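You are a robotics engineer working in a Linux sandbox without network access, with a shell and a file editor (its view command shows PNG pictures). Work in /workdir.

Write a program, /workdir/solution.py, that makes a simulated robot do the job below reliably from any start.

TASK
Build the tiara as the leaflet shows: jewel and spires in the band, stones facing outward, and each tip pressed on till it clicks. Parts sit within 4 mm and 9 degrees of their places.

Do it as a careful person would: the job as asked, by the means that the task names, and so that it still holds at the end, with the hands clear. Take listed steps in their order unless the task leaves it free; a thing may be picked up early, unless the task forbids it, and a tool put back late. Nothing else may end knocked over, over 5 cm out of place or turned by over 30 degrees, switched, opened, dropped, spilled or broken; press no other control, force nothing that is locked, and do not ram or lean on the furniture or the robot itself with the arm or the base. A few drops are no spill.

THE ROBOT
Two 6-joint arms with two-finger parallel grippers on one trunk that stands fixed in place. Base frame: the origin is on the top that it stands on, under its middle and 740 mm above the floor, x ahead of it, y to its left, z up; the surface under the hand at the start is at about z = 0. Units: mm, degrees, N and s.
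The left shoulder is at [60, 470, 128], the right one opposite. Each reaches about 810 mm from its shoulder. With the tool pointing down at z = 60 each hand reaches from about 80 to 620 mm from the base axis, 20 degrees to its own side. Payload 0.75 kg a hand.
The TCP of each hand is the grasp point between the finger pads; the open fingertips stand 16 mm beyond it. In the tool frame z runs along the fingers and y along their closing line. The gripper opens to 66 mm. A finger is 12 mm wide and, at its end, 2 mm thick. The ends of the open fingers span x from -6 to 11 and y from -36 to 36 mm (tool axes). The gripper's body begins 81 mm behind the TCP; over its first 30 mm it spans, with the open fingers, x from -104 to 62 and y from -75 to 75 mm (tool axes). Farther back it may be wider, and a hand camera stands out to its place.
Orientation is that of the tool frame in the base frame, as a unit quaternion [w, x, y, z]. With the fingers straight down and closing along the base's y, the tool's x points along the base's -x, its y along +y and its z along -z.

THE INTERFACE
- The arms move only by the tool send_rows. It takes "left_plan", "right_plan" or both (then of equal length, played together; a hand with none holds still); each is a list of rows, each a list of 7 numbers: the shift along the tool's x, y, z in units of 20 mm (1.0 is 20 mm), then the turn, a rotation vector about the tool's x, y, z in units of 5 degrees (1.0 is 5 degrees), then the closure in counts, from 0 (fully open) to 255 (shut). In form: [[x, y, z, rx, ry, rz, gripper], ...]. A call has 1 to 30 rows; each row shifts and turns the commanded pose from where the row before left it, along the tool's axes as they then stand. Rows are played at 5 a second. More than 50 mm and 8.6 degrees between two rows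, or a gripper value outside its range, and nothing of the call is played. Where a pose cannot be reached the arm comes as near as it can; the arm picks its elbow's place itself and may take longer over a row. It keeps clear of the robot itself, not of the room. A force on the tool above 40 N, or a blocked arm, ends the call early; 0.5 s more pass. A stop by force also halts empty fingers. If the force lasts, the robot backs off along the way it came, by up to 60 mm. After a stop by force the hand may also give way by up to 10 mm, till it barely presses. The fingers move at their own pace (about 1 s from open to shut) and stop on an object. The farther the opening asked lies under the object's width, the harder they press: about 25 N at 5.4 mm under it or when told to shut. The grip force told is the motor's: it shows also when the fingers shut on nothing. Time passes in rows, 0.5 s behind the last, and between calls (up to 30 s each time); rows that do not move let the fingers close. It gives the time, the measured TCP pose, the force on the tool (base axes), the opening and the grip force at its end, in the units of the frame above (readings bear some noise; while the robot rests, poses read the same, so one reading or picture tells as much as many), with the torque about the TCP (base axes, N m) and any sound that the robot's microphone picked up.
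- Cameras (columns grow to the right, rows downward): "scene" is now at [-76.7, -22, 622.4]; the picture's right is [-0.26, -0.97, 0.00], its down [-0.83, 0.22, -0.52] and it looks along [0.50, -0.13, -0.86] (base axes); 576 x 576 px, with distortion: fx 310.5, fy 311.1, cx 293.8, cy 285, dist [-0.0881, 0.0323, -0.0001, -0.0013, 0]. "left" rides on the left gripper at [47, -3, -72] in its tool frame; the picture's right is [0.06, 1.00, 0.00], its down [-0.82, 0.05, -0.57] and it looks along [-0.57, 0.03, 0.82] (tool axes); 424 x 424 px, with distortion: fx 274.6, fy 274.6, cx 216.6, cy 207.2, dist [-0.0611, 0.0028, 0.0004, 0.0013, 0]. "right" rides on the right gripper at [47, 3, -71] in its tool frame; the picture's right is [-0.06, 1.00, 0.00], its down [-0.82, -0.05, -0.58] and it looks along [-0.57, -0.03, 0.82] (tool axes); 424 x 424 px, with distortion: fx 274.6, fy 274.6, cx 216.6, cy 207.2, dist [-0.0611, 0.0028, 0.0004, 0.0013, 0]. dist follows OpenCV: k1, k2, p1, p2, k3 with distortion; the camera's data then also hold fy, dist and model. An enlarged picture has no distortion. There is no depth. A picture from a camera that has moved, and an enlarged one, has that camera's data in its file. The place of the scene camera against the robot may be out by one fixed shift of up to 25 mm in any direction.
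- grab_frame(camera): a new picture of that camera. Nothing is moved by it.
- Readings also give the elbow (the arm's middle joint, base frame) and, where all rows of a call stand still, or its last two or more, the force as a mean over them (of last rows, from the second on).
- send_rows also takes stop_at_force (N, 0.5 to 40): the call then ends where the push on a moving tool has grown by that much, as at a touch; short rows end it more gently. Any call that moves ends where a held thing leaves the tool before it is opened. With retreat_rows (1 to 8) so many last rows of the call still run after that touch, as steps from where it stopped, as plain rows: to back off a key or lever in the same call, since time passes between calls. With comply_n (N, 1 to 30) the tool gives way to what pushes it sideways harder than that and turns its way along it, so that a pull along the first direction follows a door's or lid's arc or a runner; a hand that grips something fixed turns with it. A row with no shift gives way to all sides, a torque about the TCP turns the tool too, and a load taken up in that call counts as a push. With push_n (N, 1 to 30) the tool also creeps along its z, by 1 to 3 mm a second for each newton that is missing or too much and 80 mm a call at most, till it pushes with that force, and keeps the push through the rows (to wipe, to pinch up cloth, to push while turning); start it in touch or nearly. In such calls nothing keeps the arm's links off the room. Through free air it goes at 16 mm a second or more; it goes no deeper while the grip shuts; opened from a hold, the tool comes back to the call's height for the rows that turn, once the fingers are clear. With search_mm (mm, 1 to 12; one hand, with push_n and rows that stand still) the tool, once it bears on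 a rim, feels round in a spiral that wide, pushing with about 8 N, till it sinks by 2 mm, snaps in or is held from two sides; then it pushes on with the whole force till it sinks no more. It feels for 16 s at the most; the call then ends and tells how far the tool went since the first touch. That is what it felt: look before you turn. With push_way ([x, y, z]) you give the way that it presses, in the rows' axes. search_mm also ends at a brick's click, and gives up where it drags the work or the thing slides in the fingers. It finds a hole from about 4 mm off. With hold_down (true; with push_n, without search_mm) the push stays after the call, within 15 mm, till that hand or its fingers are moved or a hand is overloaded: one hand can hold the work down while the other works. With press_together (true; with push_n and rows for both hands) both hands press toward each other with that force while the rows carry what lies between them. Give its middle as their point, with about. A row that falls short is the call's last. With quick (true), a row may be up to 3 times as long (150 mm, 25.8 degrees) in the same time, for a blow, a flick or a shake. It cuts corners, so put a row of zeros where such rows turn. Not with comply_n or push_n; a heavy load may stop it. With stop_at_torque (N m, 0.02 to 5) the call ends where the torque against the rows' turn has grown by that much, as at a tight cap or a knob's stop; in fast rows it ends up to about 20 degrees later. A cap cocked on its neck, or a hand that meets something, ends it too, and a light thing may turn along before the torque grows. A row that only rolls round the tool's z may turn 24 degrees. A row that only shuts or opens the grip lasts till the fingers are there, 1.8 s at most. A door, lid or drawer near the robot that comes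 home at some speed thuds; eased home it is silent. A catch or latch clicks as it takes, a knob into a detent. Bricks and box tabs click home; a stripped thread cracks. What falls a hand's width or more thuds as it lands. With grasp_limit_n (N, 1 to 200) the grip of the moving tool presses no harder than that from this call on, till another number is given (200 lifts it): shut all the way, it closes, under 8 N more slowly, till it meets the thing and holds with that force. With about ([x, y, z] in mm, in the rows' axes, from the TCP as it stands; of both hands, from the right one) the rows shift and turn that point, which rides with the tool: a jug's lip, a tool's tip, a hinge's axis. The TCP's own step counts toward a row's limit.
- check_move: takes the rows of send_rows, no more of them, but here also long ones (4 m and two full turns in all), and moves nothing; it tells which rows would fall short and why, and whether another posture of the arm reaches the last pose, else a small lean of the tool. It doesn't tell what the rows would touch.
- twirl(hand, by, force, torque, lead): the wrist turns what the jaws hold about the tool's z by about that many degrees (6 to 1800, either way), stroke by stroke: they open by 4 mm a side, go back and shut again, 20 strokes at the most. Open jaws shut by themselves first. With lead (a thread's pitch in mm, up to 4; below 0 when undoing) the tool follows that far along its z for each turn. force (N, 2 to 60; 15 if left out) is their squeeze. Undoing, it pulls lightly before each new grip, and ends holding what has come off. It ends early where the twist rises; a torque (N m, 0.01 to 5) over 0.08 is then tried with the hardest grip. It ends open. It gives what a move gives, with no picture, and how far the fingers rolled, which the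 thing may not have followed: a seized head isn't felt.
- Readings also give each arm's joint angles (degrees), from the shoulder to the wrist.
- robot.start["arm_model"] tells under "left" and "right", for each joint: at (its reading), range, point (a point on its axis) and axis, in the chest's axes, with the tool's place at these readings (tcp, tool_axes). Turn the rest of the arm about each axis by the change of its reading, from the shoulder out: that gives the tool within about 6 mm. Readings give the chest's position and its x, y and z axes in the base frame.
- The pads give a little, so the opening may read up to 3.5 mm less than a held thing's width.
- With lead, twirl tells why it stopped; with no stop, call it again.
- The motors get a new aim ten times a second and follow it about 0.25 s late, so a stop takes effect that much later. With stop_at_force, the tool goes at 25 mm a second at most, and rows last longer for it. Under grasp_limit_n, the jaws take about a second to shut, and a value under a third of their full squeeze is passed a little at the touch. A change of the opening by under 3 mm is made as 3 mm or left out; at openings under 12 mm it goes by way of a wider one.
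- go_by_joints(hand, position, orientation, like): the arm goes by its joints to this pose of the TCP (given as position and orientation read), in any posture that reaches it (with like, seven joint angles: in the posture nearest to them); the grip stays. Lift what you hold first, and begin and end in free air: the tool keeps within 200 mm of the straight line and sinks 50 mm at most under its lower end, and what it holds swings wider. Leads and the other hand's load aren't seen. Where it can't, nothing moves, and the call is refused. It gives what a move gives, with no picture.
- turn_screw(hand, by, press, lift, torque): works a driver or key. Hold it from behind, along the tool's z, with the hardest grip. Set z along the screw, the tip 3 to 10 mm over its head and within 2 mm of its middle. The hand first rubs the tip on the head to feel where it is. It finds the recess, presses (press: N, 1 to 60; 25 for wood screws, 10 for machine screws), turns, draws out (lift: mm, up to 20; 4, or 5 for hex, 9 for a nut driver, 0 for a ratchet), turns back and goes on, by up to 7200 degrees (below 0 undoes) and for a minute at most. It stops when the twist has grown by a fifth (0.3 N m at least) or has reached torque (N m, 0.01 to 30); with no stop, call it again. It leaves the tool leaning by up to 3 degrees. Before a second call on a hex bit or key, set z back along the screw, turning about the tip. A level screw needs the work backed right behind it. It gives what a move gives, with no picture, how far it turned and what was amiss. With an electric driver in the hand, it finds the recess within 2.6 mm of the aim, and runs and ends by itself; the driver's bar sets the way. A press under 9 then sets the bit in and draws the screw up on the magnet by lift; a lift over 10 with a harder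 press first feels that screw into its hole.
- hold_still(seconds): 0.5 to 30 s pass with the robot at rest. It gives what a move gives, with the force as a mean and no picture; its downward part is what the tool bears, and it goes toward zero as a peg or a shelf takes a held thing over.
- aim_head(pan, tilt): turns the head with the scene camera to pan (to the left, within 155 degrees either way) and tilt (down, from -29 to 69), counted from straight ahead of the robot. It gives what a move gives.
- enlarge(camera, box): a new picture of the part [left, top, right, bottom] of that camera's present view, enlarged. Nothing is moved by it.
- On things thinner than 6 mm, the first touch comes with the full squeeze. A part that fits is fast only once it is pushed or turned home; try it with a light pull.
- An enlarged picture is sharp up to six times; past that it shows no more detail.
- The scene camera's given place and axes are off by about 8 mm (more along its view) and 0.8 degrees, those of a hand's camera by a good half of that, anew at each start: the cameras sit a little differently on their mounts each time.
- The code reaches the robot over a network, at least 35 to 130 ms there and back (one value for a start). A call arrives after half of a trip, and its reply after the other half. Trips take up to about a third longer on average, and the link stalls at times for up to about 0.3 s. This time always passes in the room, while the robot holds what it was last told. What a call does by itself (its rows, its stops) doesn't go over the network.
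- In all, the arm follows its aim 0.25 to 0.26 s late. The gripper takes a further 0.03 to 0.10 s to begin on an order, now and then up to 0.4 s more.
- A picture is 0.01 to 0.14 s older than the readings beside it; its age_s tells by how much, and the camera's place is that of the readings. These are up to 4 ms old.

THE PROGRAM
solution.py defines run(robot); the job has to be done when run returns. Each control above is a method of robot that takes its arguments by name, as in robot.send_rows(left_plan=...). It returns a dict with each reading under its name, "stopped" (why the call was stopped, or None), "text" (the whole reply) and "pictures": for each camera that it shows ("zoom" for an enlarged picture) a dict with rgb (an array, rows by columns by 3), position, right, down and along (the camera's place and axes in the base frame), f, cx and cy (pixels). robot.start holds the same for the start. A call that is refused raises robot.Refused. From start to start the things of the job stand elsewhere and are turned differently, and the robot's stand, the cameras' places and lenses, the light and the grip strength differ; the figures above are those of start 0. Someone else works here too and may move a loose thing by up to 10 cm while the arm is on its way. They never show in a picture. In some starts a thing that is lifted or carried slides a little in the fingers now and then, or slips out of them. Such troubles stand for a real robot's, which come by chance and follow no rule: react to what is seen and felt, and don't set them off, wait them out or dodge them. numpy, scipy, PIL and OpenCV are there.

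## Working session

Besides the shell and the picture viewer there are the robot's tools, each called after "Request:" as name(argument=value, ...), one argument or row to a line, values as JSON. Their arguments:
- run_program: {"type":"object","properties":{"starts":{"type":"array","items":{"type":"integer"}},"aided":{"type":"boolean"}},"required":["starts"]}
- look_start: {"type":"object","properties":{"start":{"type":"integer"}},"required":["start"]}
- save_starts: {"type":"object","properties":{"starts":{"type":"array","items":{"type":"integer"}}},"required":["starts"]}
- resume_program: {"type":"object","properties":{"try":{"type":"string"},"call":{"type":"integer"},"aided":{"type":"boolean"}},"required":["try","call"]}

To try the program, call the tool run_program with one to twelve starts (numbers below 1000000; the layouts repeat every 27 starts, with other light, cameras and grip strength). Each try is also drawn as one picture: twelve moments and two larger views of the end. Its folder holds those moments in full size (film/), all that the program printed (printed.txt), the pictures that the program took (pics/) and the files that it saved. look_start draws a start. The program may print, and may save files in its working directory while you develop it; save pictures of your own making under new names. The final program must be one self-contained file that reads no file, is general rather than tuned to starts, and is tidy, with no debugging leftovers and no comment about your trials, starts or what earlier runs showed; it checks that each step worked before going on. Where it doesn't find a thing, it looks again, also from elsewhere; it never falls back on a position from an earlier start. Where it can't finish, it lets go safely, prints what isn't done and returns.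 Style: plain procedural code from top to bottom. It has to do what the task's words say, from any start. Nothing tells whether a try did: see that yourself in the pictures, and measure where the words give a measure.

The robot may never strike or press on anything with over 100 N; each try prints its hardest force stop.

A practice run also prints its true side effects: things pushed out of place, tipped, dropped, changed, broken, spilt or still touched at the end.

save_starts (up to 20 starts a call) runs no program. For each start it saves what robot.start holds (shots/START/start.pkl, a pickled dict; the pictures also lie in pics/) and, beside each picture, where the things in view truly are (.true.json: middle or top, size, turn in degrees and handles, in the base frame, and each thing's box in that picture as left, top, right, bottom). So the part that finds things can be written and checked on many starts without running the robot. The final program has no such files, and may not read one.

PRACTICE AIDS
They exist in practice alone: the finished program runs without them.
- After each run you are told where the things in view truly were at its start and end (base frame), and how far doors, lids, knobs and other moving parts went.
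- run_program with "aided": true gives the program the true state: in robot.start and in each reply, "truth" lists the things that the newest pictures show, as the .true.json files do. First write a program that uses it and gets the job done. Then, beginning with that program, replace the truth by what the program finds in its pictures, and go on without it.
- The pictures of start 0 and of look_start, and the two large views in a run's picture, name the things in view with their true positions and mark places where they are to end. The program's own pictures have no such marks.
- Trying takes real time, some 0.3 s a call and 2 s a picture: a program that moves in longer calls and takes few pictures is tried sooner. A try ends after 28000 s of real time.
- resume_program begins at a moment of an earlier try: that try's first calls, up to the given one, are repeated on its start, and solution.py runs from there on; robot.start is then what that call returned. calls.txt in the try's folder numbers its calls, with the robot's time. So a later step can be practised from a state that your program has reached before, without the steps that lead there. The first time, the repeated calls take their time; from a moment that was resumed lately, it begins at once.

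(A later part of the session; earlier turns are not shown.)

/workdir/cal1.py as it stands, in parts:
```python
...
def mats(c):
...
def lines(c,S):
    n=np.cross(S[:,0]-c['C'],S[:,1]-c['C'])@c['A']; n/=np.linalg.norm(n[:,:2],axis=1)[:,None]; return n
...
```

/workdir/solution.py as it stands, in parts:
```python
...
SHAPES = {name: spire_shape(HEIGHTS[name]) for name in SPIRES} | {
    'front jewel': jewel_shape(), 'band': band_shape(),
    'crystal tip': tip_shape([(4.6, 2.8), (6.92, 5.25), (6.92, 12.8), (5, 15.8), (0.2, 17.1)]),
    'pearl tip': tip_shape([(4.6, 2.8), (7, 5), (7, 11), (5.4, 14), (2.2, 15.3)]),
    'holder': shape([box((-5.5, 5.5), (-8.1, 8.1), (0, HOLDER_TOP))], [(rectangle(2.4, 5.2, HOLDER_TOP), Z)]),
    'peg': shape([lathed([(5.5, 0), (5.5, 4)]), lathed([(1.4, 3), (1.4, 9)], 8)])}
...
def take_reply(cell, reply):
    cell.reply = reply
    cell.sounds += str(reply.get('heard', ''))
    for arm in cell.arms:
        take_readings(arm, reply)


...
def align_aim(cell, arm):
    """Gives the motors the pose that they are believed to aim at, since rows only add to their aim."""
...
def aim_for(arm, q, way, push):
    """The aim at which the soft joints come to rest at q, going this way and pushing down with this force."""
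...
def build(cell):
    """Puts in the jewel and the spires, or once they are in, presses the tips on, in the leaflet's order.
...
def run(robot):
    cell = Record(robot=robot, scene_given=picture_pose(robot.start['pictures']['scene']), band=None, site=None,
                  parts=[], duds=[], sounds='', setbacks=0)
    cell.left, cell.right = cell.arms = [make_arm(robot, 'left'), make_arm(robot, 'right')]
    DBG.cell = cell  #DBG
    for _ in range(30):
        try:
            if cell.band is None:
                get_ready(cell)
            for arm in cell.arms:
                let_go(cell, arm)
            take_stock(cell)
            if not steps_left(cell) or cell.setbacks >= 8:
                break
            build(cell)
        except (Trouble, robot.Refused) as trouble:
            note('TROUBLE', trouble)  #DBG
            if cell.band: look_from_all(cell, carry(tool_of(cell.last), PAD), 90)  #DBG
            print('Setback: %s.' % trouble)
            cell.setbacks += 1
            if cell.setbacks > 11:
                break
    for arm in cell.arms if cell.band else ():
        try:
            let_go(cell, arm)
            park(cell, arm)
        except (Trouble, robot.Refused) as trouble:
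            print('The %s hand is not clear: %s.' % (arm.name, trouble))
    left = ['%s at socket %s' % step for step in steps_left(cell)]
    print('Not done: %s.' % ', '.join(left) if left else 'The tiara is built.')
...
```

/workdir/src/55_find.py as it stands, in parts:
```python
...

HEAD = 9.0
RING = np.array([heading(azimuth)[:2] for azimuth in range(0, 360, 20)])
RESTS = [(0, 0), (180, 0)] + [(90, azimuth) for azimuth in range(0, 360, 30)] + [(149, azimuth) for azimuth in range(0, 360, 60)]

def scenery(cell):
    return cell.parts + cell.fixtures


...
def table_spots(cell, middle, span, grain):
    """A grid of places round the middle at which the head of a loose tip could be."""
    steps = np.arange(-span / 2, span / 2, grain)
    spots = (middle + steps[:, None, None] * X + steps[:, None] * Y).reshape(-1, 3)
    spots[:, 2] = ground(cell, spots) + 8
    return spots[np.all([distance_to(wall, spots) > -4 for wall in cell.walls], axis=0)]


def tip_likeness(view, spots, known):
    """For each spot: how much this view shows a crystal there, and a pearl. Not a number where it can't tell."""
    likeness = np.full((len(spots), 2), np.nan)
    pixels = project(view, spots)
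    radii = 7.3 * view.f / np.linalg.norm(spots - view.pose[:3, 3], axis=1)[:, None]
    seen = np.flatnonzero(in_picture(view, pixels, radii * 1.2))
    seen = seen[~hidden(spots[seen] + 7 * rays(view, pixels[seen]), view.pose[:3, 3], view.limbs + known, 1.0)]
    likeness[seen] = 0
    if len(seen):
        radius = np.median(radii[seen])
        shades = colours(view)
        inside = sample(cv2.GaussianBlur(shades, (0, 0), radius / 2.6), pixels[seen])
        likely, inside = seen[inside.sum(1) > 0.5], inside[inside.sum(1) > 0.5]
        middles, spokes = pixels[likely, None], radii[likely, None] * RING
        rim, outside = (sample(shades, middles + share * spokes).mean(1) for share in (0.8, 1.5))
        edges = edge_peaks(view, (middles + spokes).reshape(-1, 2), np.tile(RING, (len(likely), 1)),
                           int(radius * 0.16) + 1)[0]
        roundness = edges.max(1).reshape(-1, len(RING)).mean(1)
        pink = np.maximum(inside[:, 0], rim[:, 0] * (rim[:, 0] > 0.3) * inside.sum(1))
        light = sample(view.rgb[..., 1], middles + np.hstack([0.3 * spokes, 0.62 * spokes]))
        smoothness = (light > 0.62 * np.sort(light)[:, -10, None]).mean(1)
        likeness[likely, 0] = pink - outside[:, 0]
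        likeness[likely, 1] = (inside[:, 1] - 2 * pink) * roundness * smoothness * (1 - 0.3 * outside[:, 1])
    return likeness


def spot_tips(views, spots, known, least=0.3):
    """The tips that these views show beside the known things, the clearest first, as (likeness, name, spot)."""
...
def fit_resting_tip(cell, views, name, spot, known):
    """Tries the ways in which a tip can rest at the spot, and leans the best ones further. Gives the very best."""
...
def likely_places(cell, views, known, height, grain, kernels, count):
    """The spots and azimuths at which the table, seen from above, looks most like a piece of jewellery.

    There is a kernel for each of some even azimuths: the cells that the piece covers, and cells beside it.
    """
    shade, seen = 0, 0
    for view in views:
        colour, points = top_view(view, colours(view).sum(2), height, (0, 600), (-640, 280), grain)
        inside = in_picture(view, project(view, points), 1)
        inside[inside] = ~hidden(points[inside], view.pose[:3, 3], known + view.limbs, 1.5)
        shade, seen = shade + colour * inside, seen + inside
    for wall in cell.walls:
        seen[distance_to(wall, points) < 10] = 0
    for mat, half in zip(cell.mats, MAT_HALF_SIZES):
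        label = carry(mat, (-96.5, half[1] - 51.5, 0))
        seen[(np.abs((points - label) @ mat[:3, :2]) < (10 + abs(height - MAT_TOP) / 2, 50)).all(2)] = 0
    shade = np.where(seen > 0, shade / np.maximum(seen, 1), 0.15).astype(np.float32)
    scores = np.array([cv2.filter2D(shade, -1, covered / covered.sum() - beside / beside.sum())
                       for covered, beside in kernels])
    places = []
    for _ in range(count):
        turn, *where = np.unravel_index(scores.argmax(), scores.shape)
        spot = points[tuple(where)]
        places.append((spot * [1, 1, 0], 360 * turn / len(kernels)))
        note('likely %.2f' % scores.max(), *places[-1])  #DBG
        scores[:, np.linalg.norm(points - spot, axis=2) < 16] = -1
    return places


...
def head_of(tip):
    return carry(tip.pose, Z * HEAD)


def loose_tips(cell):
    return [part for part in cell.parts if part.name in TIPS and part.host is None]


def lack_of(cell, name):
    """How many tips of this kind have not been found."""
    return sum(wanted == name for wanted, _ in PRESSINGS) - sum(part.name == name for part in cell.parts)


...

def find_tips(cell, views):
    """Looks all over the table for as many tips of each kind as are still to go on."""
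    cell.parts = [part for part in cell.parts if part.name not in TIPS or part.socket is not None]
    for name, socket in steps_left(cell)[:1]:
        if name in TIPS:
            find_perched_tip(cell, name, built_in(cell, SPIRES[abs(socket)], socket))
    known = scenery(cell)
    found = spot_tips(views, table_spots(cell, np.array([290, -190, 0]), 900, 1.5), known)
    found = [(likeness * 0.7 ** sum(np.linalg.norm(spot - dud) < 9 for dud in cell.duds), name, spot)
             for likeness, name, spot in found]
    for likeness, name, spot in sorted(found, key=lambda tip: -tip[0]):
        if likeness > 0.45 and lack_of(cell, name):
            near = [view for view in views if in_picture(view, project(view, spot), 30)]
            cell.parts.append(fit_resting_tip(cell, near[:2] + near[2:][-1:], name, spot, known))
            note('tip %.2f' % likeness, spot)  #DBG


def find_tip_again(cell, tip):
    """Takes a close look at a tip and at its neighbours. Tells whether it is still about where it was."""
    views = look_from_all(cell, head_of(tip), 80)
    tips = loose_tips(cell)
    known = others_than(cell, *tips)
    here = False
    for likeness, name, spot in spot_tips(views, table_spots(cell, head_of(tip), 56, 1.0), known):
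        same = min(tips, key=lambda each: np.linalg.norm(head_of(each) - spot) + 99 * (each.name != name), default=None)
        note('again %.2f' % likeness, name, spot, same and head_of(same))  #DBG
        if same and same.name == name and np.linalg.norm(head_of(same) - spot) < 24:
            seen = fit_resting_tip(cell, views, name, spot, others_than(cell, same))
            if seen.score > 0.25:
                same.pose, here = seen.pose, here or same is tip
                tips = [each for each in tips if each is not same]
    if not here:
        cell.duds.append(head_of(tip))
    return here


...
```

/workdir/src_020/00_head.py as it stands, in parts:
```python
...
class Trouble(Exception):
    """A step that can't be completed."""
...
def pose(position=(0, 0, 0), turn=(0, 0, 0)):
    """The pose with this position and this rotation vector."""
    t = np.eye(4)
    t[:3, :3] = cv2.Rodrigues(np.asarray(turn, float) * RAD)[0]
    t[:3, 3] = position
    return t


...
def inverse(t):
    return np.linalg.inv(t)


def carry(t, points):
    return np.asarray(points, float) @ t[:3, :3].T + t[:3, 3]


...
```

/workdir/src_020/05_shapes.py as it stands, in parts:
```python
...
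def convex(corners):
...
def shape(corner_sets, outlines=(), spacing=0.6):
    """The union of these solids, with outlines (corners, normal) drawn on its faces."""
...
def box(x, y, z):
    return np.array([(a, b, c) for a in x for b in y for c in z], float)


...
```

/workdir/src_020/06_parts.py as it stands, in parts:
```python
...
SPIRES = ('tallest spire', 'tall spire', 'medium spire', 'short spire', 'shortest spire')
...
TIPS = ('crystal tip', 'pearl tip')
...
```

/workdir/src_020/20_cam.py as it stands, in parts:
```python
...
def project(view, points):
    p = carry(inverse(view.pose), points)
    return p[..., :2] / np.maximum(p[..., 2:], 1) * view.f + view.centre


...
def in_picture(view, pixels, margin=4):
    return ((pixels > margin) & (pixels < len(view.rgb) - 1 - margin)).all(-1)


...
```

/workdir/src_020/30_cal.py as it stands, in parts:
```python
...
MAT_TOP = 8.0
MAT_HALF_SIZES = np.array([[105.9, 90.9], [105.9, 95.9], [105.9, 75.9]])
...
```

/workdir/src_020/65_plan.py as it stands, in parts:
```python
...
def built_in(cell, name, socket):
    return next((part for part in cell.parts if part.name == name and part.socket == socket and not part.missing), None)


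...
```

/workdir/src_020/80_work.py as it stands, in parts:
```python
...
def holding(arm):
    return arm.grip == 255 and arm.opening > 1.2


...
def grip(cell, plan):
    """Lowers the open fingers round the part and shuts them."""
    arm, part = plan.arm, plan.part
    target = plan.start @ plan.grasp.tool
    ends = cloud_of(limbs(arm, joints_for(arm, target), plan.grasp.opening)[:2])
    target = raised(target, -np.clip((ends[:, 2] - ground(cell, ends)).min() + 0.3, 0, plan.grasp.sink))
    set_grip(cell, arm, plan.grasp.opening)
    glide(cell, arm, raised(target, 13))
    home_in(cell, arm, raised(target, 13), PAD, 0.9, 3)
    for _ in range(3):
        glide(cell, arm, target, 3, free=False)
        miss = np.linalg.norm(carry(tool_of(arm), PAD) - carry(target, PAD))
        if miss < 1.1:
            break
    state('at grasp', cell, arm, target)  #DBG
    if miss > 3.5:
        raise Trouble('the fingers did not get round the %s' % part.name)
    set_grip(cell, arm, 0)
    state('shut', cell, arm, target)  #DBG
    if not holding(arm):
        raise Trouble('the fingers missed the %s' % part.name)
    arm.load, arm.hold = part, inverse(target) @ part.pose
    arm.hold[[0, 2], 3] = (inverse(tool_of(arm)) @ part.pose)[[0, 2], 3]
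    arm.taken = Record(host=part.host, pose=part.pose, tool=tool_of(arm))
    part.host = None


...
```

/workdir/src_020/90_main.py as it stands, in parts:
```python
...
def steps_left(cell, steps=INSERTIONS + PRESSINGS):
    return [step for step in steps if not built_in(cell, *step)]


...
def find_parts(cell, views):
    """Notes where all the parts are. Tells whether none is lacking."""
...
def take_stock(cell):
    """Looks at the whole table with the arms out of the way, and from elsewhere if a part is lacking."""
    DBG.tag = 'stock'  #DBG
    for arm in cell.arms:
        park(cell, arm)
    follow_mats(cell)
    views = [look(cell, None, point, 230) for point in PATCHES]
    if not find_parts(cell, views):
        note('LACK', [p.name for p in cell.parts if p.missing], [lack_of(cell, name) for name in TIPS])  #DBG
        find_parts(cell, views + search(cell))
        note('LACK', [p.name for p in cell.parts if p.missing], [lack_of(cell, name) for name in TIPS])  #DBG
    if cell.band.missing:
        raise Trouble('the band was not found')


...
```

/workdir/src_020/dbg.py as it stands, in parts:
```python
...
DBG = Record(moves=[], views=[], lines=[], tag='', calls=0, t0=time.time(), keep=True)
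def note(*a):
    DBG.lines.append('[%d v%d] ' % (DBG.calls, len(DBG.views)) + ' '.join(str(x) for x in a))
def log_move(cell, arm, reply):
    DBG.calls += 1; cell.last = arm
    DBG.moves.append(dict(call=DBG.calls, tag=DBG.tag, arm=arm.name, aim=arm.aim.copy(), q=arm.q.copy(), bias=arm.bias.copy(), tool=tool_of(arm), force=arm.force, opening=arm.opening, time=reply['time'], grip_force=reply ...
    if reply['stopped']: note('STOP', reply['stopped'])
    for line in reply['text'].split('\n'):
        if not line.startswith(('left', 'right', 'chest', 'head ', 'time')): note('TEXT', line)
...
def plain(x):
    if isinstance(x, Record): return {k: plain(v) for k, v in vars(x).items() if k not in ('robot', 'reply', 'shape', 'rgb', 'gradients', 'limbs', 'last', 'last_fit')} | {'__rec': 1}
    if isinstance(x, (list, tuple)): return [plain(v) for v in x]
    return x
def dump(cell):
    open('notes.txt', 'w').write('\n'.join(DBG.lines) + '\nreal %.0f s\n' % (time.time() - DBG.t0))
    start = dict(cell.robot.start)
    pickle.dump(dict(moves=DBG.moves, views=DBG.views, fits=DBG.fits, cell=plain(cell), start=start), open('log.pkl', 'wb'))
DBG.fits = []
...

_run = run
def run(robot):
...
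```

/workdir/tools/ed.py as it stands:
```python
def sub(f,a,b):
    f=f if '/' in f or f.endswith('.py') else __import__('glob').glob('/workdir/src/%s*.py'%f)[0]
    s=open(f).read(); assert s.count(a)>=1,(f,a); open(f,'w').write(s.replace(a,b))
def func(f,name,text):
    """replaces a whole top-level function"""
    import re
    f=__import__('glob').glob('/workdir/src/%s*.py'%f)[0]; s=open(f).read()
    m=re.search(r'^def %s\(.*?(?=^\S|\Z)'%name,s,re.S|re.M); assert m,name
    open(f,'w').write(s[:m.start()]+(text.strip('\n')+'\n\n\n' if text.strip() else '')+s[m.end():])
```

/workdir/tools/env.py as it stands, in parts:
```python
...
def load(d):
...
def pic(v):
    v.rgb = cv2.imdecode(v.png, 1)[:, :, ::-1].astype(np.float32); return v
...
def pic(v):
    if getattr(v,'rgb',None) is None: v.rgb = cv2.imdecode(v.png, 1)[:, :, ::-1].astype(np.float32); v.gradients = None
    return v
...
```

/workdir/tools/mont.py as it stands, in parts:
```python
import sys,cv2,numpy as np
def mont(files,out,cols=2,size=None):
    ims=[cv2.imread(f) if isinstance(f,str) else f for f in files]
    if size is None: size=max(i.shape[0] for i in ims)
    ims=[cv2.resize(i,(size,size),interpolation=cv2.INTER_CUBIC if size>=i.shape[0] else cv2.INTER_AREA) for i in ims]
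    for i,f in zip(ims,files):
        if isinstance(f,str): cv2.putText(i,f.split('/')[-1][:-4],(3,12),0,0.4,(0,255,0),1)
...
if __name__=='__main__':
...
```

```bash
cd /workdir; export OMP_NUM_THREADS=1; cat > e.py <<'E'
exec(open('/workdir/tools/ed.py').read())
sub('55','''    for mat, half in zip(cell.mats, MAT_HALF_SIZES):
        label = carry(mat, (-96.5, half[1] - 51.5, 0))
        seen[(np.abs((points - label) @ mat[:3, :2]) < (10 + abs(height - MAT_TOP) / 2, 50)).all(2)] = 0
''','''    seen[on_label(cell, points)] = 0
''')
sub('55','''def tip_likeness(''','''def on_label(cell, points):
    """Whether the points are seen against the white label of a mat."""
    labels = [mat @ pose((-96.5, half[1] - 51.5, 0)) for mat, half in zip(cell.mats, MAT_HALF_SIZES)]
    x, y, z = np.moveaxis(np.abs([carry(inverse(label), points) for label in labels]), -1, 0)
    return ((x < 10 + z / 2) & (y < 50)).any(0)


def tip_likeness(''')
func('55','find_tips','''
def find_tips(cell, views):
    """Looks all over the table for as many tips of each kind as are still to go on."""
    cell.parts = [part for part in cell.parts if part.name not in TIPS or part.socket is not None]
    for name, socket in steps_left(cell)[:1]:
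        if name in TIPS:
            find_perched_tip(cell, name, built_in(cell, SPIRES[abs(socket)], socket))
    known, spots, found = scenery(cell), table_spots(cell, np.array([290, -190, 0]), 900, 1.5), []
    for group in [[view for view in views if not view.arm]] + [[view] for view in views if view.arm]:
        for likeness, name, spot in spot_tips(group, spots, known):
            if lack_of(cell, name):
                near = [view for view in views if in_picture(view, project(view, spot), 20)]
                near.sort(key=lambda view: np.linalg.norm(view.pose[:3, 3] - spot))
                tip = fit_resting_tip(cell, near[:2] + near[2:][-1:], name, spot, known)
                merit = likeness * (0.6 + tip.score) * (0.8 if on_label(cell, spot) else 1)
                note('tip %.2f %.2f' % (likeness, merit), name, spot)  #DBG
                if merit > CLEAR_LIKENESS[name] - 0.02 * cell.setbacks:
                    found.append((merit * 0.75 ** sum(np.linalg.norm(spot - dud) < 9 for dud in cell.duds), tip))
    for _, tip in sorted(found, key=lambda each: -each[0]):
        if lack_of(cell, tip.name) and all(np.linalg.norm(head_of(tip) - head_of(each)) > 11 for each in loose_tips(cell)):
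            cell.parts.append(tip)
''')
sub('55','''HEAD = 9.0
''','''HEAD = 9.0
CLEAR_LIKENESS = {'crystal tip': 0.56, 'pearl tip': 0.35}
''')
sub('55','''    if not here:
        cell.duds.append(head_of(tip))
    return here''','''    if not here:
        cell.duds.append(head_of(tip))
    return here''')
sub('80','''    if not holding(arm):
        raise Trouble('the fingers missed''','''    if not holding(arm):
        cell.duds.append(carry(part.pose, part.shape.middle))
        raise Trouble('the fingers missed''')
sub('90','''    if not find_parts(cell, views):
        note''','''    if not find_parts(cell, views) or cell.setbacks in (2, 5):
        note''')
E
python e.py; cat > t27.py <<'E'
exec(open('/workdir/tools/env.py').read())
DBG.keep=False
d=sys.argv[1]; a,b=map(int,sys.argv[2:4])
cell,V,M=load(d)
vs=[pic(v) for v in V[a:b] if v.tag=='stock']
vs=[v for v in vs if v.arm is None][3:18]+[v for v in vs if v.arm and v.f<425][:14]
print([v.index for v in vs])
cell.walls.append(convex(box((cell.mats[1][0,3]+260,1200),(-520,900),(0,300))))
def find_perched_tip(*a): pass
t=time.time(); find_tips(cell,vs); print(time.time()-t)
print('\n'.join(l for l in DBG.lines if '] tip' in l))
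print([(p.name,head_of(p).round()) for p in loose_tips(cell)])
E
python t27.py runs/020_start42 1186 1259
```

```text
[1190, 1191, 1192, 1193, 1194, 1195, 1196, 1197, 1198, 1199, 1200, 1201, 1202, 1203, 1204, 1241, 1242, 1243, 1244, 1245, 1246, 1248, 1249, 1250, 1251, 1252, 1253, 1254, 1255]
11.939484596252441
[0 v0] tip 0.55 0.48 pearl tip [ 156.5 -269.5   16. ]
[0 v0] tip 0.37 0.38 pearl tip [ 206. -418.    8.]
[0 v0] tip 0.34 0.25 pearl tip [ 156.5 -101.5   16. ]
[0 v0] tip 0.32 0.26 pearl tip [ 158. -322.   16.]
[0 v0] tip 0.31 0.22 pearl tip [ 156.5 -247.    16. ]
[0 v0] tip 0.30 0.21 pearl tip [219.5 188.   16. ]
[0 v0] tip 0.31 0.21 pearl tip [221.  189.5  16. ]
[0 v0] tip 0.38 0.33 pearl tip [ 153.5 -269.5   16. ]
[0 v0] tip 0.30 0.23 pearl tip [158. -58.  16.]
[0 v0] tip 0.58 0.51 pearl tip [ 153.5 -266.5   16. ]
[0 v0] tip 0.38 0.39 pearl tip [ 206.  -416.5    8. ]
[('pearl tip', array([ 154., -268.,   17.])), ('pearl tip', array([ 206., -418.,    7.]))]
```

```bash
cd /workdir; export OMP_NUM_THREADS=1; cat tools/presses.py | head -40; python tools/presses.py p runs/020_start3[349] runs/020_start4[23] 2>&1 | cut -c1-220 | head -70
```

```text
# table of press attempts and insertions
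import sys,re
num=lambda s:[float(x) for x in re.findall(r'-?\d+\.?\d*(?:e-?\d+)?',s)]
for d in sys.argv[2:]:
    print('==',d); row=None; mode=sys.argv[1]
    for l in open(d+'/notes.txt'):
        if ' PLAN ' in l: plan=l.split('PLAN ')[1]; plan='%-7s %s %s'%(plan.split()[0][:7], 'R' if 'right' in plan else 'L', re.search(r'lean \[(.*?)\]',plan).group(1).split(', ')[1])
        if ' line up ' in l: lu=num(l.split('line up')[1])
        if mode=='p':
            if ' press ' in l:
                v=num(l.split('press')[1])
                if v[0]>0 and row is None: row=[]; head='%s %s n%d (%4.1f %4.1f)'%(l.split()[0][1:],plan,lu[0],lu[1],lu[2])
                if row is not None: row.append(v)
                if snap and row: print(head,'| %4.1f %4.1f %3.1f F%2.0f |'%(*row[0][2:5],row[0][7]),' '.join('%.1f'%r[4] for r in row[1:]),'SNAP',int(v[1])); row=None
            if 'PULL' in l and row: print(head,'| %4.1f %4.1f %3.1f F%2.0f |'%(*row[0][2:5],row[0][7]),' '.join('%.1f'%r[4] for r in row[1:]),'FAIL'); row=None
            snap='heard: snap' in l
        else:
            if ' entered ' in l: v=num(l.split('err')[1]); print('\n%s %s n%d (%4.1f %4.1f) | %4.1f %4.1f %4.1f'%(l.split()[0][1:],plan,lu[0],lu[1],lu[2],*v[:3]),end=' |')
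            if '] down ' in l: print(' %.1f'%num(l.split('err')[1])[2],end='')
            if ' SITS' in l and 'crystal' not in plan and 'pearl' not in plan: print(' sits %.1f'%num(l.split('SITS')[1])[2],end='')
    print()
== runs/020_start33
602 crystal R 15 n1 (-0.4 -0.2) |  0.2  0.9 6.1 F 5 | 6.0 5.8 5.2 4.0 3.8 3.2 2.8 0.3 SNAP 28
643 crystal R 59 n1 (-0.4  0.1) |  2.2  1.3 6.8 F 5 | 6.7 6.6 6.6 6.5 6.6 5.7 FAIL
668 crystal R 59 n2 ( 0.4 -0.1) |  0.8  1.0 6.7 F 4 | 6.5 5.5 5.2 4.9 3.8 2.5 0.1 SNAP 24
758 crystal R 59 n1 ( 0.2  0.2) |  0.9  1.1 7.4 F 4 | 6.8 6.4 5.6 5.1 4.6 3.6 1.1 SNAP 24
840 crystal R 59 n1 (-0.1 -0.1) | -0.4  1.0 6.9 F 4 | 6.7 6.0 5.0 4.1 3.2 0.4 SNAP 20
904 crystal R 59 n2 (-0.1  0.3) | -0.3  0.1 6.7 F 4 | 6.5 4.9 4.7 4.5 3.2 -0.3 SNAP 20
946 pearl   R 14 n1 ( 0.2 -0.5) | -0.1 -0.2 5.7 F 5 | 5.4 4.9 4.4 3.7 3.5 2.6 0.4 SNAP 24
986 pearl   R 24 n1 (-0.5  0.1) |  0.6  0.1 6.1 F 5 | 6.0 5.5 5.2 5.0 4.1 3.4 0.1 SNAP 24
1027 pearl   R 24 n1 (-0.0 -0.2) |  0.2  1.0 6.5 F 5 | 6.1 5.5 5.1 4.8 4.3 3.8 0.2 SNAP 24
1109 pearl   R 15 n3 ( 0.2 -0.0) | -0.1  1.1 6.0 F 6 | 5.5 5.4 5.2 4.9 3.8 3.5 2.3 -0.3 SNAP 28

== runs/020_start34
678 crystal R 51 n1 ( 0.2  0.3) | -0.2  0.0 5.9 F 6 | 5.7 5.2 4.7 3.7 3.2 0.4 SNAP 20
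725 crystal R 51 n2 (-0.2 -0.6) | -0.7  1.2 6.1 F 3 | 6.1 6.2 5.8 5.4 4.0 0.9 SNAP 20
789 crystal R 44 n1 (-0.1  0.2) |  0.3  0.4 6.5 F 6 | 6.0 5.8 5.6 5.3 4.0 3.5 1.1 SNAP 24
855 crystal R 44 n1 ( 0.2 -0.0) |  1.3  1.0 7.2 F-3 | 6.8 5.4 5.1 4.6 4.3 3.3 2.5 -0.4 SNAP 28
918 crystal R 44 n1 ( 0.6 -0.4) |  1.2  0.8 6.9 F 6 | 7.0 6.7 6.8 5.0 4.2 3.4 0.7 SNAP 24
978 pearl   R 14 n3 ( 0.3 -0.2) | -0.5 -0.4 6.4 F 2 | 6.3 6.2 6.2 6.1 6.2 6.2 FAIL
1000 pearl   R 14 n1 (-0.1  0.3) |  1.3  0.3 6.0 F 6 | 6.4 6.2 5.9 5.1 5.0 3.9 2.9 0.6 SNAP 28
1042 pearl   R 14 n1 (-0.3  0.2) |  1.9  0.8 6.0 F 4 | 6.2 5.5 5.2 4.3 4.1 3.2 -0.4 SNAP 24
1085 pearl   R 14 n1 ( 0.5  0.2) |  0.9  0.2 5.8 F 5 | 5.7 5.6 5.4 5.1 5.1 4.3 2.8 -0.2 SNAP 28
1130 pearl   R 51 n1 (-0.1 -0.2) |  0.9  1.2 6.3 F 4 | 6.3 5.6 5.1 4.8 4.0 3.3 0.0 SNAP 24

== runs/020_start39
688 crystal R 51 n2 (-0.0 -0.4) | -0.2  0.8 7.1 F 6 | 6.7 6.1 5.1 4.9 3.8 3.0 0.4 SNAP 24
734 crystal R 51 n2 (-0.3 -0.4) | -0.0  0.7 6.3 F 4 | 6.0 5.5 5.2 4.3 3.5 3.0 0.1 SNAP 24
776 crystal R 51 n1 ( 0.4 -0.0) |  1.1 -0.7 6.7 F 3 | 6.7 6.1 5.2 4.4 3.7 3.4 0.5 SNAP 24
849 crystal R 44 n1 ( 0.1  0.5) |  0.2  0.1 5.6 F 4 | 5.7 5.2 4.7 4.2 3.2 2.1 -0.6 SNAP 24
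920 crystal R 44 n1 ( 0.3  0.2) |  0.3  1.5 7.2 F 4 | 6.7 5.6 5.4 4.9 4.7 3.4 2.8 0.0 SNAP 28
960 pearl   R 24 n1 (-0.4  0.2) |  0.2  0.7 6.4 F 7 | 5.9 5.3 5.1 5.0 3.9 3.0 0.0 SNAP 24
1004 pearl   R 14 n1 ( 0.1 -0.0) |  2.0  1.0 6.3 F 6 | 6.3 6.2 6.3 6.3 6.1 6.1 FAIL
1025 pearl   R 14 n1 ( 0.3 -0.1) |  0.4  0.8 6.1 F 4 | 5.8 5.6 5.5 4.5 4.0 3.6 3.1 0.3 SNAP 28
1066 pearl   R 14 n1 (-0.0 -0.5) | -0.0  0.1 5.8 F 4 | 5.8 5.6 5.3 5.2 4.7 3.5 2.9 -0.2 SNAP 28
1131 pearl   R 51 n1 (-0.7  0.2) |  0.2  0.2 6.5 F 5 | 6.5 6.0 5.4 4.9 4.1 3.3 0.1 SNAP 24

== runs/020_start42
861 crystal R 51 n1 ( 0.1 -0.2) |  0.8  1.4 6.6 F 4 | 6.4 5.2 4.7 3.4 2.6 2.4 0.1 SNAP 24
912 crystal R 59 n2 ( 0.1  0.3) |  1.2  0.7 6.9 F 6 | 6.5 6.1 6.0 5.6 4.7 0.9 SNAP 20
972 crystal R 44 n1 (-0.5 -0.4) |  1.1  2.1 6.1 F 4 | 6.2 6.2 6.3 6.2 6.1 6.2 FAIL
1000 crystal R 44 n2 ( 0.1  0.4) |  2.1  1.2 5.7 F 4 | 5.8 5.7 5.6 5.6 5.7 5.8 FAIL
1021 crystal R 44 n1 ( 0.7  0.0) |  1.1 -0.1 6.4 F 5 | 5.9 5.4 5.1 4.6 3.2 2.6 0.1 SNAP 24
1077 crystal R 43 n1 ( 0.4  0.2) |  1.0  0.1 6.4 F 5 | 6.9 6.0 5.2 4.3 3.6 2.7 0.1 SNAP 24
1134 crystal R 44 n1 (-0.6 -0.3) | -0.2  2.1 6.3 F 5 | 7.5 6.0 5.6 5.1 4.1 3.6 0.3 SNAP 24
1174 pearl   R 15 n1 ( 0.2  0.3) |  0.7  0.2 6.0 F 3 | 5.5 3.8 1.7 1.4 1.4 1.2 1.2 0.7 0.8 0.7 0.3 0.5 FAIL
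1372 pearl   R 14 n1 (-0.1  0.2) |  0.5  1.1 6.2 F 6 | 6.6 5.8 5.3 5.3 5.0 4.3 3.5 0.4 SNAP 28
1422 pearl   R 15 n2 (-0.6 -0.2) | -0.6  0.3 6.3 F 5 | 6.0 5.2 4.6 3.6 3.4 3.3 0.1 SNAP 24

== runs/020_start43
632 crystal R 51 n1 ( 0.7 -0.0) |  0.4 -0.2 6.0 F 5 | 5.7 5.4 4.7 3.7 3.0 -0.0 SNAP 20
675 crystal R 59 n1 ( 0.2 -0.1) | -0.2 -0.1 6.4 F 4 | 6.2 5.7 5.3 5.2 3.6 3.1 0.2 SNAP 24
717 crystal R 59 n1 ( 0.1  0.2) |  0.8  1.0 7.3 F 4 | 6.2 5.5 4.9 4.7 2.7 -0.2 SNAP 20
777 crystal R 44 n1 (-0.4 -0.5) | -0.6 -0.5 6.8 F 4 | 5.9 5.6 5.1 4.6 3.7 2.4 -0.2 SNAP 24
842 crystal R 52 n1 (-0.3  0.6) | -0.4 -0.1 6.7 F-2 | 5.8 5.2 4.7 3.7 3.2 0.0 SNAP 20
890 pearl   R 14 n2 (-0.3  0.2) |  0.4  1.1 6.6 F 6 | 6.3 5.9 5.4 5.4 5.0 4.1 1.7 SNAP 24
931 pearl   R 15 n1 ( 0.1 -0.3) |  0.1 -0.1 6.2 F 5 | 5.5 5.1 4.1 4.0 3.3 3.2 0.0 SNAP 24
979 pearl   R 15 n2 (-0.1 -0.4) |  0.1  0.8 6.3 F 6 | 6.4 5.7 5.4 5.3 5.0 4.1 2.7 -0.1 SNAP 28
1020 pearl   R 24 n1 (-0.3  0.4) | -0.5  1.2 6.0 F 5 | 6.1 6.1 5.9 5.9 5.7 5.7 FAIL
1048 pearl   R 24 n2 ( 0.5 -0.2) |  1.3  0.1 6.9 F-0 | 6.5 5.4 5.2 4.9 4.7 3.5 2.8 -0.1 SNAP 28
```

```bash
cd /workdir; export OMP_NUM_THREADS=1; ls runs/019_start41; head -5 runs/019_start41/calls.txt | cut -c1-160; tail -12 runs/019_start41/calls.txt | cut -c1-160; grep -E "STOP|TROUBLE|PLAN" runs/019_start41/notes.txt | cut -c1-170| tail -8; tail -3 runs/020_start33/calls.txt | cut -c1-120; tail -3 runs/020_start33/notes.txt | cut -c1-100; cat build.sh
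```

```text
calls.txt
film
film.png
log.pkl
notes.txt
pics
printed.txt
solution.py
1 2.4 s send_rows
2 3.1 s go_by_joints
3 5.7 s send_rows
4 6.5 s go_by_joints
5 6.5 s enlarge
440 460.3 s send_rows
441 465.6 s send_rows
442 465.7 s enlarge
443 465.8 s enlarge
444 465.8 s enlarge
445 466.0 s enlarge
446 466.1 s enlarge
447 466.2 s enlarge
448 468.0 s send_rows
449 469.4 s send_rows
450 474.1 s send_rows
451 474.3 s enlarge
[340 v190] PLAN tall spire right ease 4.0 opening 16 lean [44, 45] [403.02  69.39  31.56] [ 270.01 -229.87   12.61]
[345 v193] TROUBLE the tall spire is not where it was
[373 v218] PLAN tall spire right ease 4.0 opening 16 lean [44, 45] [403.02  69.39  31.56] [ 270.04 -229.91   12.55]
[378 v221] TROUBLE the tall spire is not where it was
[406 v246] PLAN tall spire right ease 4.0 opening 16 lean [44, 45] [403.02  69.39  31.56] [ 270.02 -229.85   12.64]
[411 v249] TROUBLE the tall spire is not where it was
[439 v274] PLAN tall spire right ease 4.0 opening 16 lean [44, 45] [403.02  69.39  31.56] [ 270.08 -229.89   12.6 ]
[444 v277] TROUBLE the tall spire is not where it was
1181 1386.0 s enlarge
1182 1386.0 s enlarge
1183 1386.1 s enlarge
[1180 v481] fit 316 shortest spire views [478, 479, 480] n [152, 141, 131] score 0.57 moved [-0.33  
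[1183 v484] fit 317 shortest spire views [481, 482, 483] n [165, 157, 158] score 0.48 moved [-0.27 -
real 1612 s
#!/bin/bash
# usage: build.sh [experiment files]  -> solution.py with debugging
cd /workdir; cat src/[0-9]*.py src/dbg.py "$@" > solution.py; python -m py_compile solution.py
```

```bash
cd /workdir; export OMP_NUM_THREADS=1; grep -E "STOP|TROUBLE|PLAN" runs/019_start41/notes.txt | cut -c1-150| head -8; sed -n '296,316p' runs/019_start41/calls.txt | tr '\n' ';'
```

```text
[70 v48] PLAN crystal tip right ease 3.5 opening 20 lean [15, 0] [ 374.96 -286.87    7.11] [ 342.8  -336.01   14.87]
[75 v51] PLAN crystal tip right ease 5.0 opening 24 lean [15, 14] [ 367.19 -281.8     0.36] [ 287.3 -393.8    8. ]
[95 v54] PLAN band right ease 5.0 opening 26 lean [0, 0] [ 331.89 -146.83    8.1 ] [ 328.16 -180.76    8.1 ]
[119 v61] PLAN front jewel right ease 4.4 opening 22 lean [25, 25] [270.05  73.34  10.2 ] [ 250.52 -202.07   12.39]
[200 v94] PLAN tallest spire right ease 4.3 opening 16 lean [35, 35] [270.41 120.12  10.2 ] [ 257.63 -205.18   12.57]
[231 v106] PLAN tall spire right ease 4.0 opening 16 lean [45, 45] [405.88  71.01  10.2 ] [ 269.95 -229.85   12.56]
[246 v109] STOP stopped in row 8 (right hand): the held thing left the tool; the commanded pose is now the measured one
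[247 v109] TROUBLE the right arm was stopped: stopped in row 8 (right hand): the held thing left the tool; the commanded pose is now the measured one
296 361.4 s enlarge;297 361.5 s enlarge;298 361.5 s enlarge;299 361.6 s enlarge;300 361.7 s enlarge;301 361.8 s enlarge;302 361.9 s enlarge;303 361.9 s enlarge;304 362.0 s enlarge;305 362.1 s enlarge;306 362.2 s enlarge;307 362.2 s enlarge;308 369.3 s send_rows;309 374.6 s send_rows;310 374.7 s enlarge;311 374.8 s enlarge;312 374.8 s enlarge;313 375.1 s enlarge;314 375.1 s enlarge;315 375.2 s enlarge;316 377.0 s send_rows;
```

View /workdir/runs/019_start41/film.png

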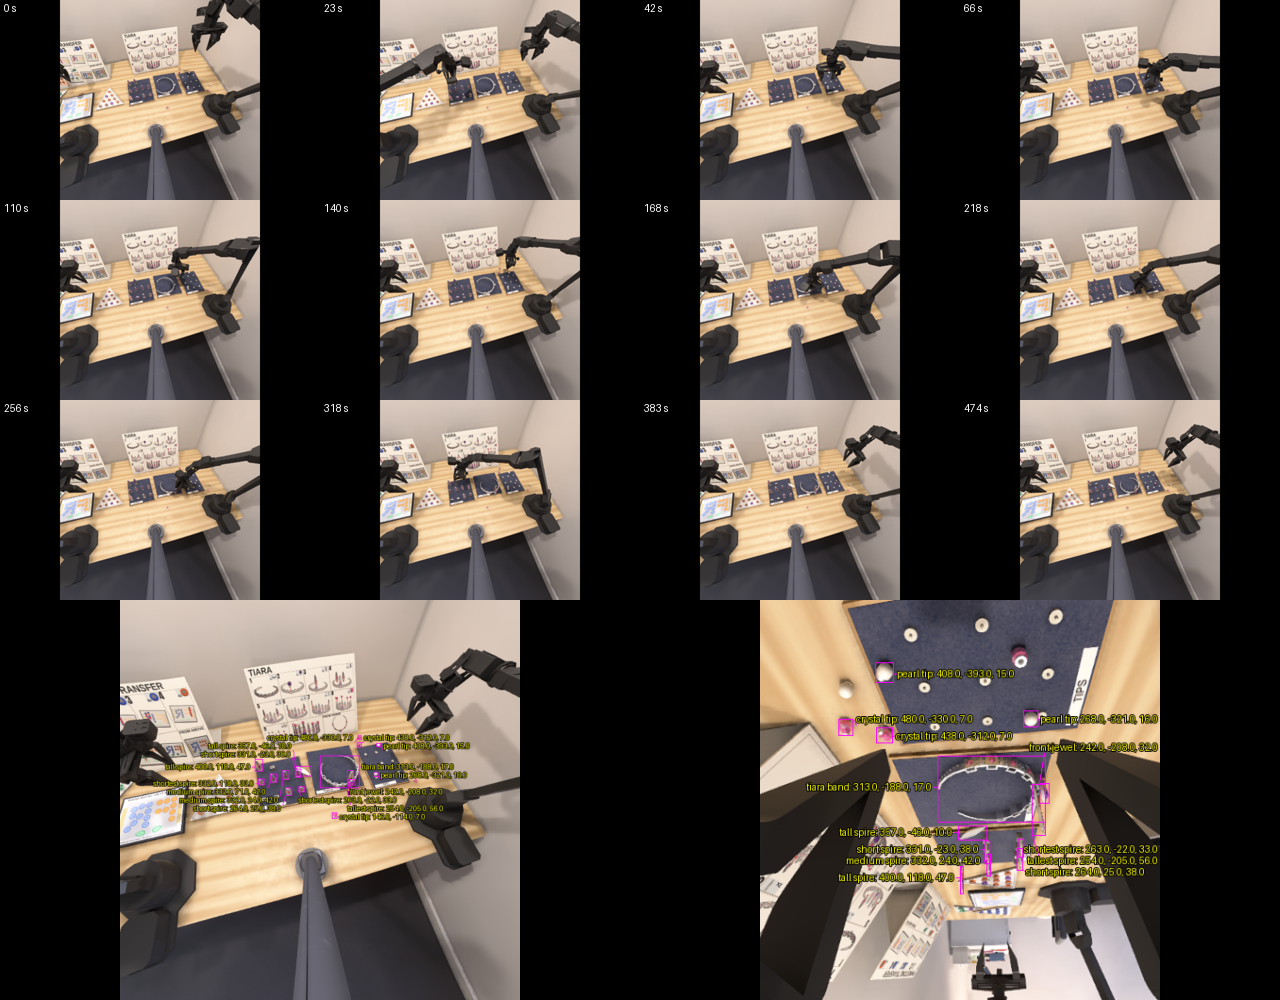

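```bash
cd /workdir; export OMP_NUM_THREADS=1; cat > e.py <<'E'
exec(open('/workdir/tools/ed.py').read())
sub('src/dbg.py','''    DBG.lines.append(''','''    if a[0] in ('TROUBLE', 'PLAN'): snapshot()
    DBG.lines.append(''')
sub('src/dbg.py','    DBG.calls += 1; cell.last = arm','    cell.last = arm')
sub('src/dbg.py','''    DBG.calls += 1
''','')
sub('src/dbg.py','cell=plain(cell), start=start)','cell=plain(cell), start=start, snaps=DBG.snaps)')
s=open('src/dbg.py').read()
s=s[:s.index('_run = run')]+'''DBG.snaps = {}
RESUME = None
class Saver(pickle.Pickler):
    def persistent_id(self, x):
        if isinstance(x, Counted): return 'robot'
        if x is getattr(DBG.cell, 'reply', 0): return 'reply'
        if isinstance(x, Record):
            return next((k for k, v in SHAPES.items() if v is x), None)
class Loader(pickle.Unpickler):
    def persistent_load(self, k):
        return SHAPES.get(k)
def snapshot():
    import io
    f = io.BytesIO(); Saver(f).dump(DBG.cell); DBG.snaps[DBG.calls] = f.getvalue()
def restore(cell):
    import io
    DBG.cell = cell
    if RESUME:
        robot = cell.robot
        if RESUME[1] in DBG.old.get('snaps', ()):
            vars(cell).update(vars(Loader(io.BytesIO(DBG.old['snaps'][RESUME[1]])).load())); cell.robot = robot
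        else:
            take_reply(cell, robot.hold_still(seconds=0.5))
            for arm in cell.arms:
                arm.aim = aim_for(arm, arm.q, 0, 0); align_aim(cell, arm)
class Counted:
    def __init__(self, robot):
        self.robot, self.start, self.Refused = robot, robot.start, robot.Refused
    def __getattr__(self, name):
        def call(**options):
            DBG.calls += 1
            return getattr(self.robot, name)(**options)
        return call
_run = run
def run(robot):
    robot = Counted(robot)
    if RESUME:
        DBG.old = pickle.load(open('/workdir/runs/%s/log.pkl' % RESUME[0], 'rb')); robot.start = DBG.old['start']; DBG.calls = RESUME[1]
    try:
        _run(robot)
    finally:
        dump(DBG.cell)
'''
open('src/dbg.py','w').write(s)
sub('90','    DBG.cell = cell  #DBG','    restore(cell)  #DBG')
E
python e.py; cat > resume.sh <<'E'
#!/bin/bash
# usage: resume.sh RUN CALL -> solution.py that goes on from there
cd /workdir; echo "RESUME = ('$1', $2)" > /tmp/resume.py; ./build.sh /tmp/resume.py
E
chmod +x resume.sh; ./resume.sh 019_start41 451; tail -3 solution.py
```

```text
    finally:
        dump(DBG.cell)
RESUME = ('019_start41', 451)
```

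Request:
resume_program(
  try="019_start41",
  call=451,
)

```text
start 41: the program ran to its end; ended at 1488 s after 1352 calls; force stops 0; side effects: none; picture: runs/021_start41/film.png
truly, at the start (base frame, mm): tiara band middle [325.0, -156.0, 17.0], turned -12.0 degrees; front jewel middle [262.0, 74.0, 29.0], turned -91.0 degrees; shortest spire middle [264.0, -20.0, 33.0], turned -91.0 degrees; short spire middle [332.0, -20.0, 38.0], turned -91.0 degrees; medium spire middle [333.0, 74.0, 42.0], turned -91.0 degrees; tall spire middle [401.0, 73.0, 47.0], turned -91.0 degrees; tallest spire middle [267.0, 121.0, 53.0], turned -91.0 degrees; tall spire middle [402.0, 120.0, 47.0], turned -91.0 degrees; medium spire middle [333.0, 27.0, 42.0], turned -91.0 degrees; short spire middle [265.0, 27.0, 38.0], turned -91.0 degrees; shortest spire middle [334.0, 121.0, 33.0], turned -91.0 degrees; crystal tip middle [146.0, -114.0, 7.0], turned -52.0 degrees; pearl tip middle [268.0, -321.0, 16.0], turned -41.0 degrees; crystal tip middle [438.0, -312.0, 7.0], turned 31.0 degrees; pearl tip middle [408.0, -393.0, 15.0], turned -52.0 degrees; crystal tip middle [480.0, -330.0, 7.0], turned -112.0 degrees
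truly, at the end (base frame, mm): tiara band middle [311.0, -190.0, 17.0], turned -74.0 degrees; front jewel middle [241.0, -210.0, 32.0], turned -75.0 degrees; shortest spire middle [258.0, -14.0, 33.0], turned -92.0 degrees; short spire middle [324.0, -17.0, 38.0], turned -92.0 degrees; medium spire middle [329.0, 77.0, 42.0], turned -92.0 degrees; tall spire middle [214.0, -103.0, 2.0], turned -154.0 degrees; tallest spire middle [253.0, -207.0, 56.0], turned -74.0 degrees; tall spire middle [265.0, -231.0, 50.0], turned -52.0 degrees; medium spire middle [326.0, 30.0, 42.0], turned -92.0 degrees; short spire middle [258.0, 33.0, 38.0], turned -92.0 degrees; shortest spire middle [330.0, 124.0, 33.0], turned -92.0 degrees; crystal tip middle [146.0, -114.0, 7.0], turned -52.0 degrees; pearl tip middle [268.0, -321.0, 16.0], turned -41.0 degrees; crystal tip middle [438.0, -312.0, 7.0], turned 31.0 degrees; pearl tip middle [408.0, -393.0, 15.0], turned -52.0 degrees; crystal tip middle [480.0, -330.0, 7.0], turned -112.0 degrees
Setback: the tall spire is not held as it was.
Setback: the fingers missed the tall spire.
Setback: row 18 steps farther than a row can; nothing moved.
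Setback: the fingers missed the tall spire.
Setback: the tall spire is not held as it was.
Setback: the fingers missed the tall spire.
Setback: the fingers missed the tall spire.
Setback: the fingers missed the tall spire.
Setback: the fingers missed the tall spire.
Not done: tall spire at socket -1, medium spire at socket 2, medium spire at socket -2, short spire at socket 3, short spire at socket -3, shortest spire at socket 4, shortest spire at socket -4, crystal tip at socket 0, crystal tip at socket 2, crystal tip at socket -2, crystal tip at socket 4, crystal tip at socket -4, pearl tip at socket 1, pearl tip at socket -1, pearl tip at socket 3, pearl tip at socket -3.
```

```bash
cd /workdir; grep -vE "\] (fit|home_in|rests|tip |stones|STANDING|TEXT)" runs/021_start41/notes.txt | cut -c1-200 | head -70
```

```text
[457 v1] cal None 175 208 rms 0.16 surprise 1.2 True
[458 v2] cal None 655 666 rms 0.06 surprise 28.4 True
[459 v3] cal None 865 948 rms 0.06 surprise 10.5 True
[460 v4] cal None 596 658 rms 0.09 surprise 8.9 True
[461 v5] room leaflet x 514 slope -0.01 y -342..70 wall -638 -0.00
[464 v6] cal left 296 330 rms 0.18 surprise 4.1 True
[467 v7] cal left 202 218 rms 0.16 surprise 0.7 True
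[470 v8] cal left 160 166 rms 0.11 surprise 1.7 True
[474 v9] cal left 291 302 rms 0.11 surprise 2.5 True
[479 v12] cal left 286 314 rms 0.15 surprise 0.5 True
[482 v13] cal left 358 388 rms 0.20 surprise 2.4 True
[485 v14] cal left 201 233 rms 0.21 surprise 0.5 True
[488 v15] cal left 368 470 rms 0.13 surprise 4.5 True
[489 v16] room leaflet x 528 slope -0.01 y -342..70 wall -632 -0.01
[492 v17] cal right 381 414 rms 0.13 surprise 4.6 True
[495 v18] cal right 313 338 rms 0.24 surprise 14.9 True
[498 v19] cal right 339 353 rms 0.08 surprise 3.9 True
[502 v20] cal right 436 445 rms 0.08 surprise 4.5 True
[507 v23] cal right 382 399 rms 0.12 surprise 5.5 True
[510 v24] cal right 300 328 rms 0.12 surprise 1.8 True
[513 v25] cal right 344 421 rms 0.13 surprise 2.4 True
[516 v26] cal right 712 762 rms 0.14 surprise 7.1 True
[517 v27] room leaflet x 533 slope -0.01 y -336..76 wall -633 -0.00
[518 v28] cal None 655 674 rms 0.06 surprise 0.4 True
[519 v29] cal None 865 949 rms 0.06 surprise 0.8 True
[520 v30] cal None 598 655 rms 0.09 surprise 4.2 True
[535 v45] likely 0.69 [ 327 -187    0] 200.0
[580 v90] likely 0.90 [364 -48   0] 216.0
[580 v90] likely 0.64 [378 -40   0] 32.0
[580 v90] likely 0.56 [ 22 100   0] 256.0
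[580 v90] likely 0.54 [350 -56   0] 208.0
[591 v101] LYING tall spire 0.67 [362.21 -46.61  10.42] [-0.77 -0.64 -0.  ] -0.9999836799585011
[591 v101] PLAN tall spire right ease 3.3 opening 16 lean [55, 55] [404.81 116.91  10.14] [ 270.16 -229.61   12.48]
[605 v104] at grasp err [-0.18 -0.37 -0.83 -0.17  0.09  0.13] F [ 6.9  7.2 -3. ] w 15.5 0.1 q [ 50.  45.  65.  60.  39. -80.]
[606 v104] shut err [ 0.17 -0.13 -0.47 -0.1  -0.19  0.05] F [ 9.4 10.1 -0.1] w 2.9 26.7 q [ 50.  45.  65.  60.  38. -80.]
[612 v106] TROUBLE the tall spire is not held as it was
[620 v111] line up 0 [ 1.86 -0.39 11.84] tilt 2.9
[627 v113] line up 1 [-0.46  0.24  8.26] tilt 2.2
[628 v113] entered err [ 0.37 -0.05  6.46 -0.05  0.14 -0.1 ] F [-11.2 -10.9   1.1] w 2.9 25.3 q [ 49.  44.  63.  60.  42. -79.]
[629 v113] down 0 err [ 1.29  0.8  -0.13  0.23 -0.14 -0.11] F [-1.5 -2.8  2.7] w 2.9 26.1 q [ 49.  45.  64.  61.  42. -80.]
[636 v114] cal right 710 758 rms 0.14 surprise 6.4 True
[637 v115] cal None 655 675 rms 0.08 surprise 0.3 True
[638 v116] cal None 864 943 rms 0.07 surprise 0.7 True
[639 v117] cal None 598 658 rms 0.09 surprise 3.2 True
[699 v177] likely 0.90 [364 -50   0] 216.0
[699 v177] likely 0.67 [376 -38   0] 40.0
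[699 v177] likely 0.57 [350 -58   0] 216.0
[699 v177] likely 0.56 [22 98  0] 256.0
[710 v188] LYING tall spire 0.66 [361.78 -47.47  10.43] [-0.77 -0.64 -0.  ] -0.9999812459002939
[710 v188] PLAN tall spire right ease 3.0 opening 16 lean [45, 45] [404.51 115.11   9.97] [ 270.19 -229.74   12.64]
[723 v191] at grasp err [ 0.2   0.49  0.81  0.17 -0.02  0.  ] F [ 1.2  1.2 -0.9] w 15.7 0.0 q [ 52.  47.  55.  38.  46. -60.]
[724 v191] shut err [ 0.51  0.17  0.51 -0.08 -0.28  0.01] F [-5.6 -7.2  0.3] w 2.9 25.7 q [ 52.  47.  55.  38.  46. -59.]
[731 v194] line up 0 [-0.03  0.63 19.57] tilt 0.6
[739 v197] line up 1 [-0.14  0.04 16.58] tilt 0.2
[740 v197] entered err [ 0.45  0.    7.69  0.24 -0.08  0.26] F [1.2 0.9 3.8] w 2.9 26.4 q [  22.    6.  122.   46.   75. -131.]
[741 v197] down 0 err [-0.21  0.22 -0.36  0.26  0.03 -0.1 ] F [-3.7 -2.3  4.8] w 2.9 25.4 q [  22.    7.  123.   47.   74. -132.]
[746 v200] SITS True [ 0.33  0.17 -0.03 -0.13 -0.3   0.59]
[746 v200] PLAN tall spire right ease 0.3 opening 26 lean [28, 62] [390.59 -23.7   10.55] [ 255.57 -177.53   12.83]
[759 v203] at grasp err [ 0.82  0.85  1.09  0.06 -0.22  0.02] F [ 4.7  7.  -1.3] w 25.9 0.1 q [  59.   22.  105.  -20.   28. -147.]
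[760 v203] shut err [ 1.15  1.48  5.05  0.43 -0.54  0.14] F [2.  4.2 1.4] w 0.0 20.2 q [  59.   22.  105.  -21.   28. -147.]
[760 v203] TROUBLE the fingers missed the tall spire
[768 v207] cal right 711 758 rms 0.13 surprise 4.3 True
[769 v208] cal None 683 706 rms 0.06 surprise 0.3 True
[770 v209] cal None 866 952 rms 0.06 surprise 0.8 True
[771 v210] cal None 598 658 rms 0.09 surprise 3.0 True
[831 v270] likely 0.91 [366 -48   0] 216.0
[831 v270] likely 0.66 [378 -36   0] 40.0
[831 v270] likely 0.58 [352 -56   0] 216.0
[831 v270] likely 0.56 [22 98  0] 256.0
[842 v281] LYING tall spire 0.67 [363.05 -45.98  10.53] [-0.78 -0.63 -0.  ] -0.9999825339558776
```

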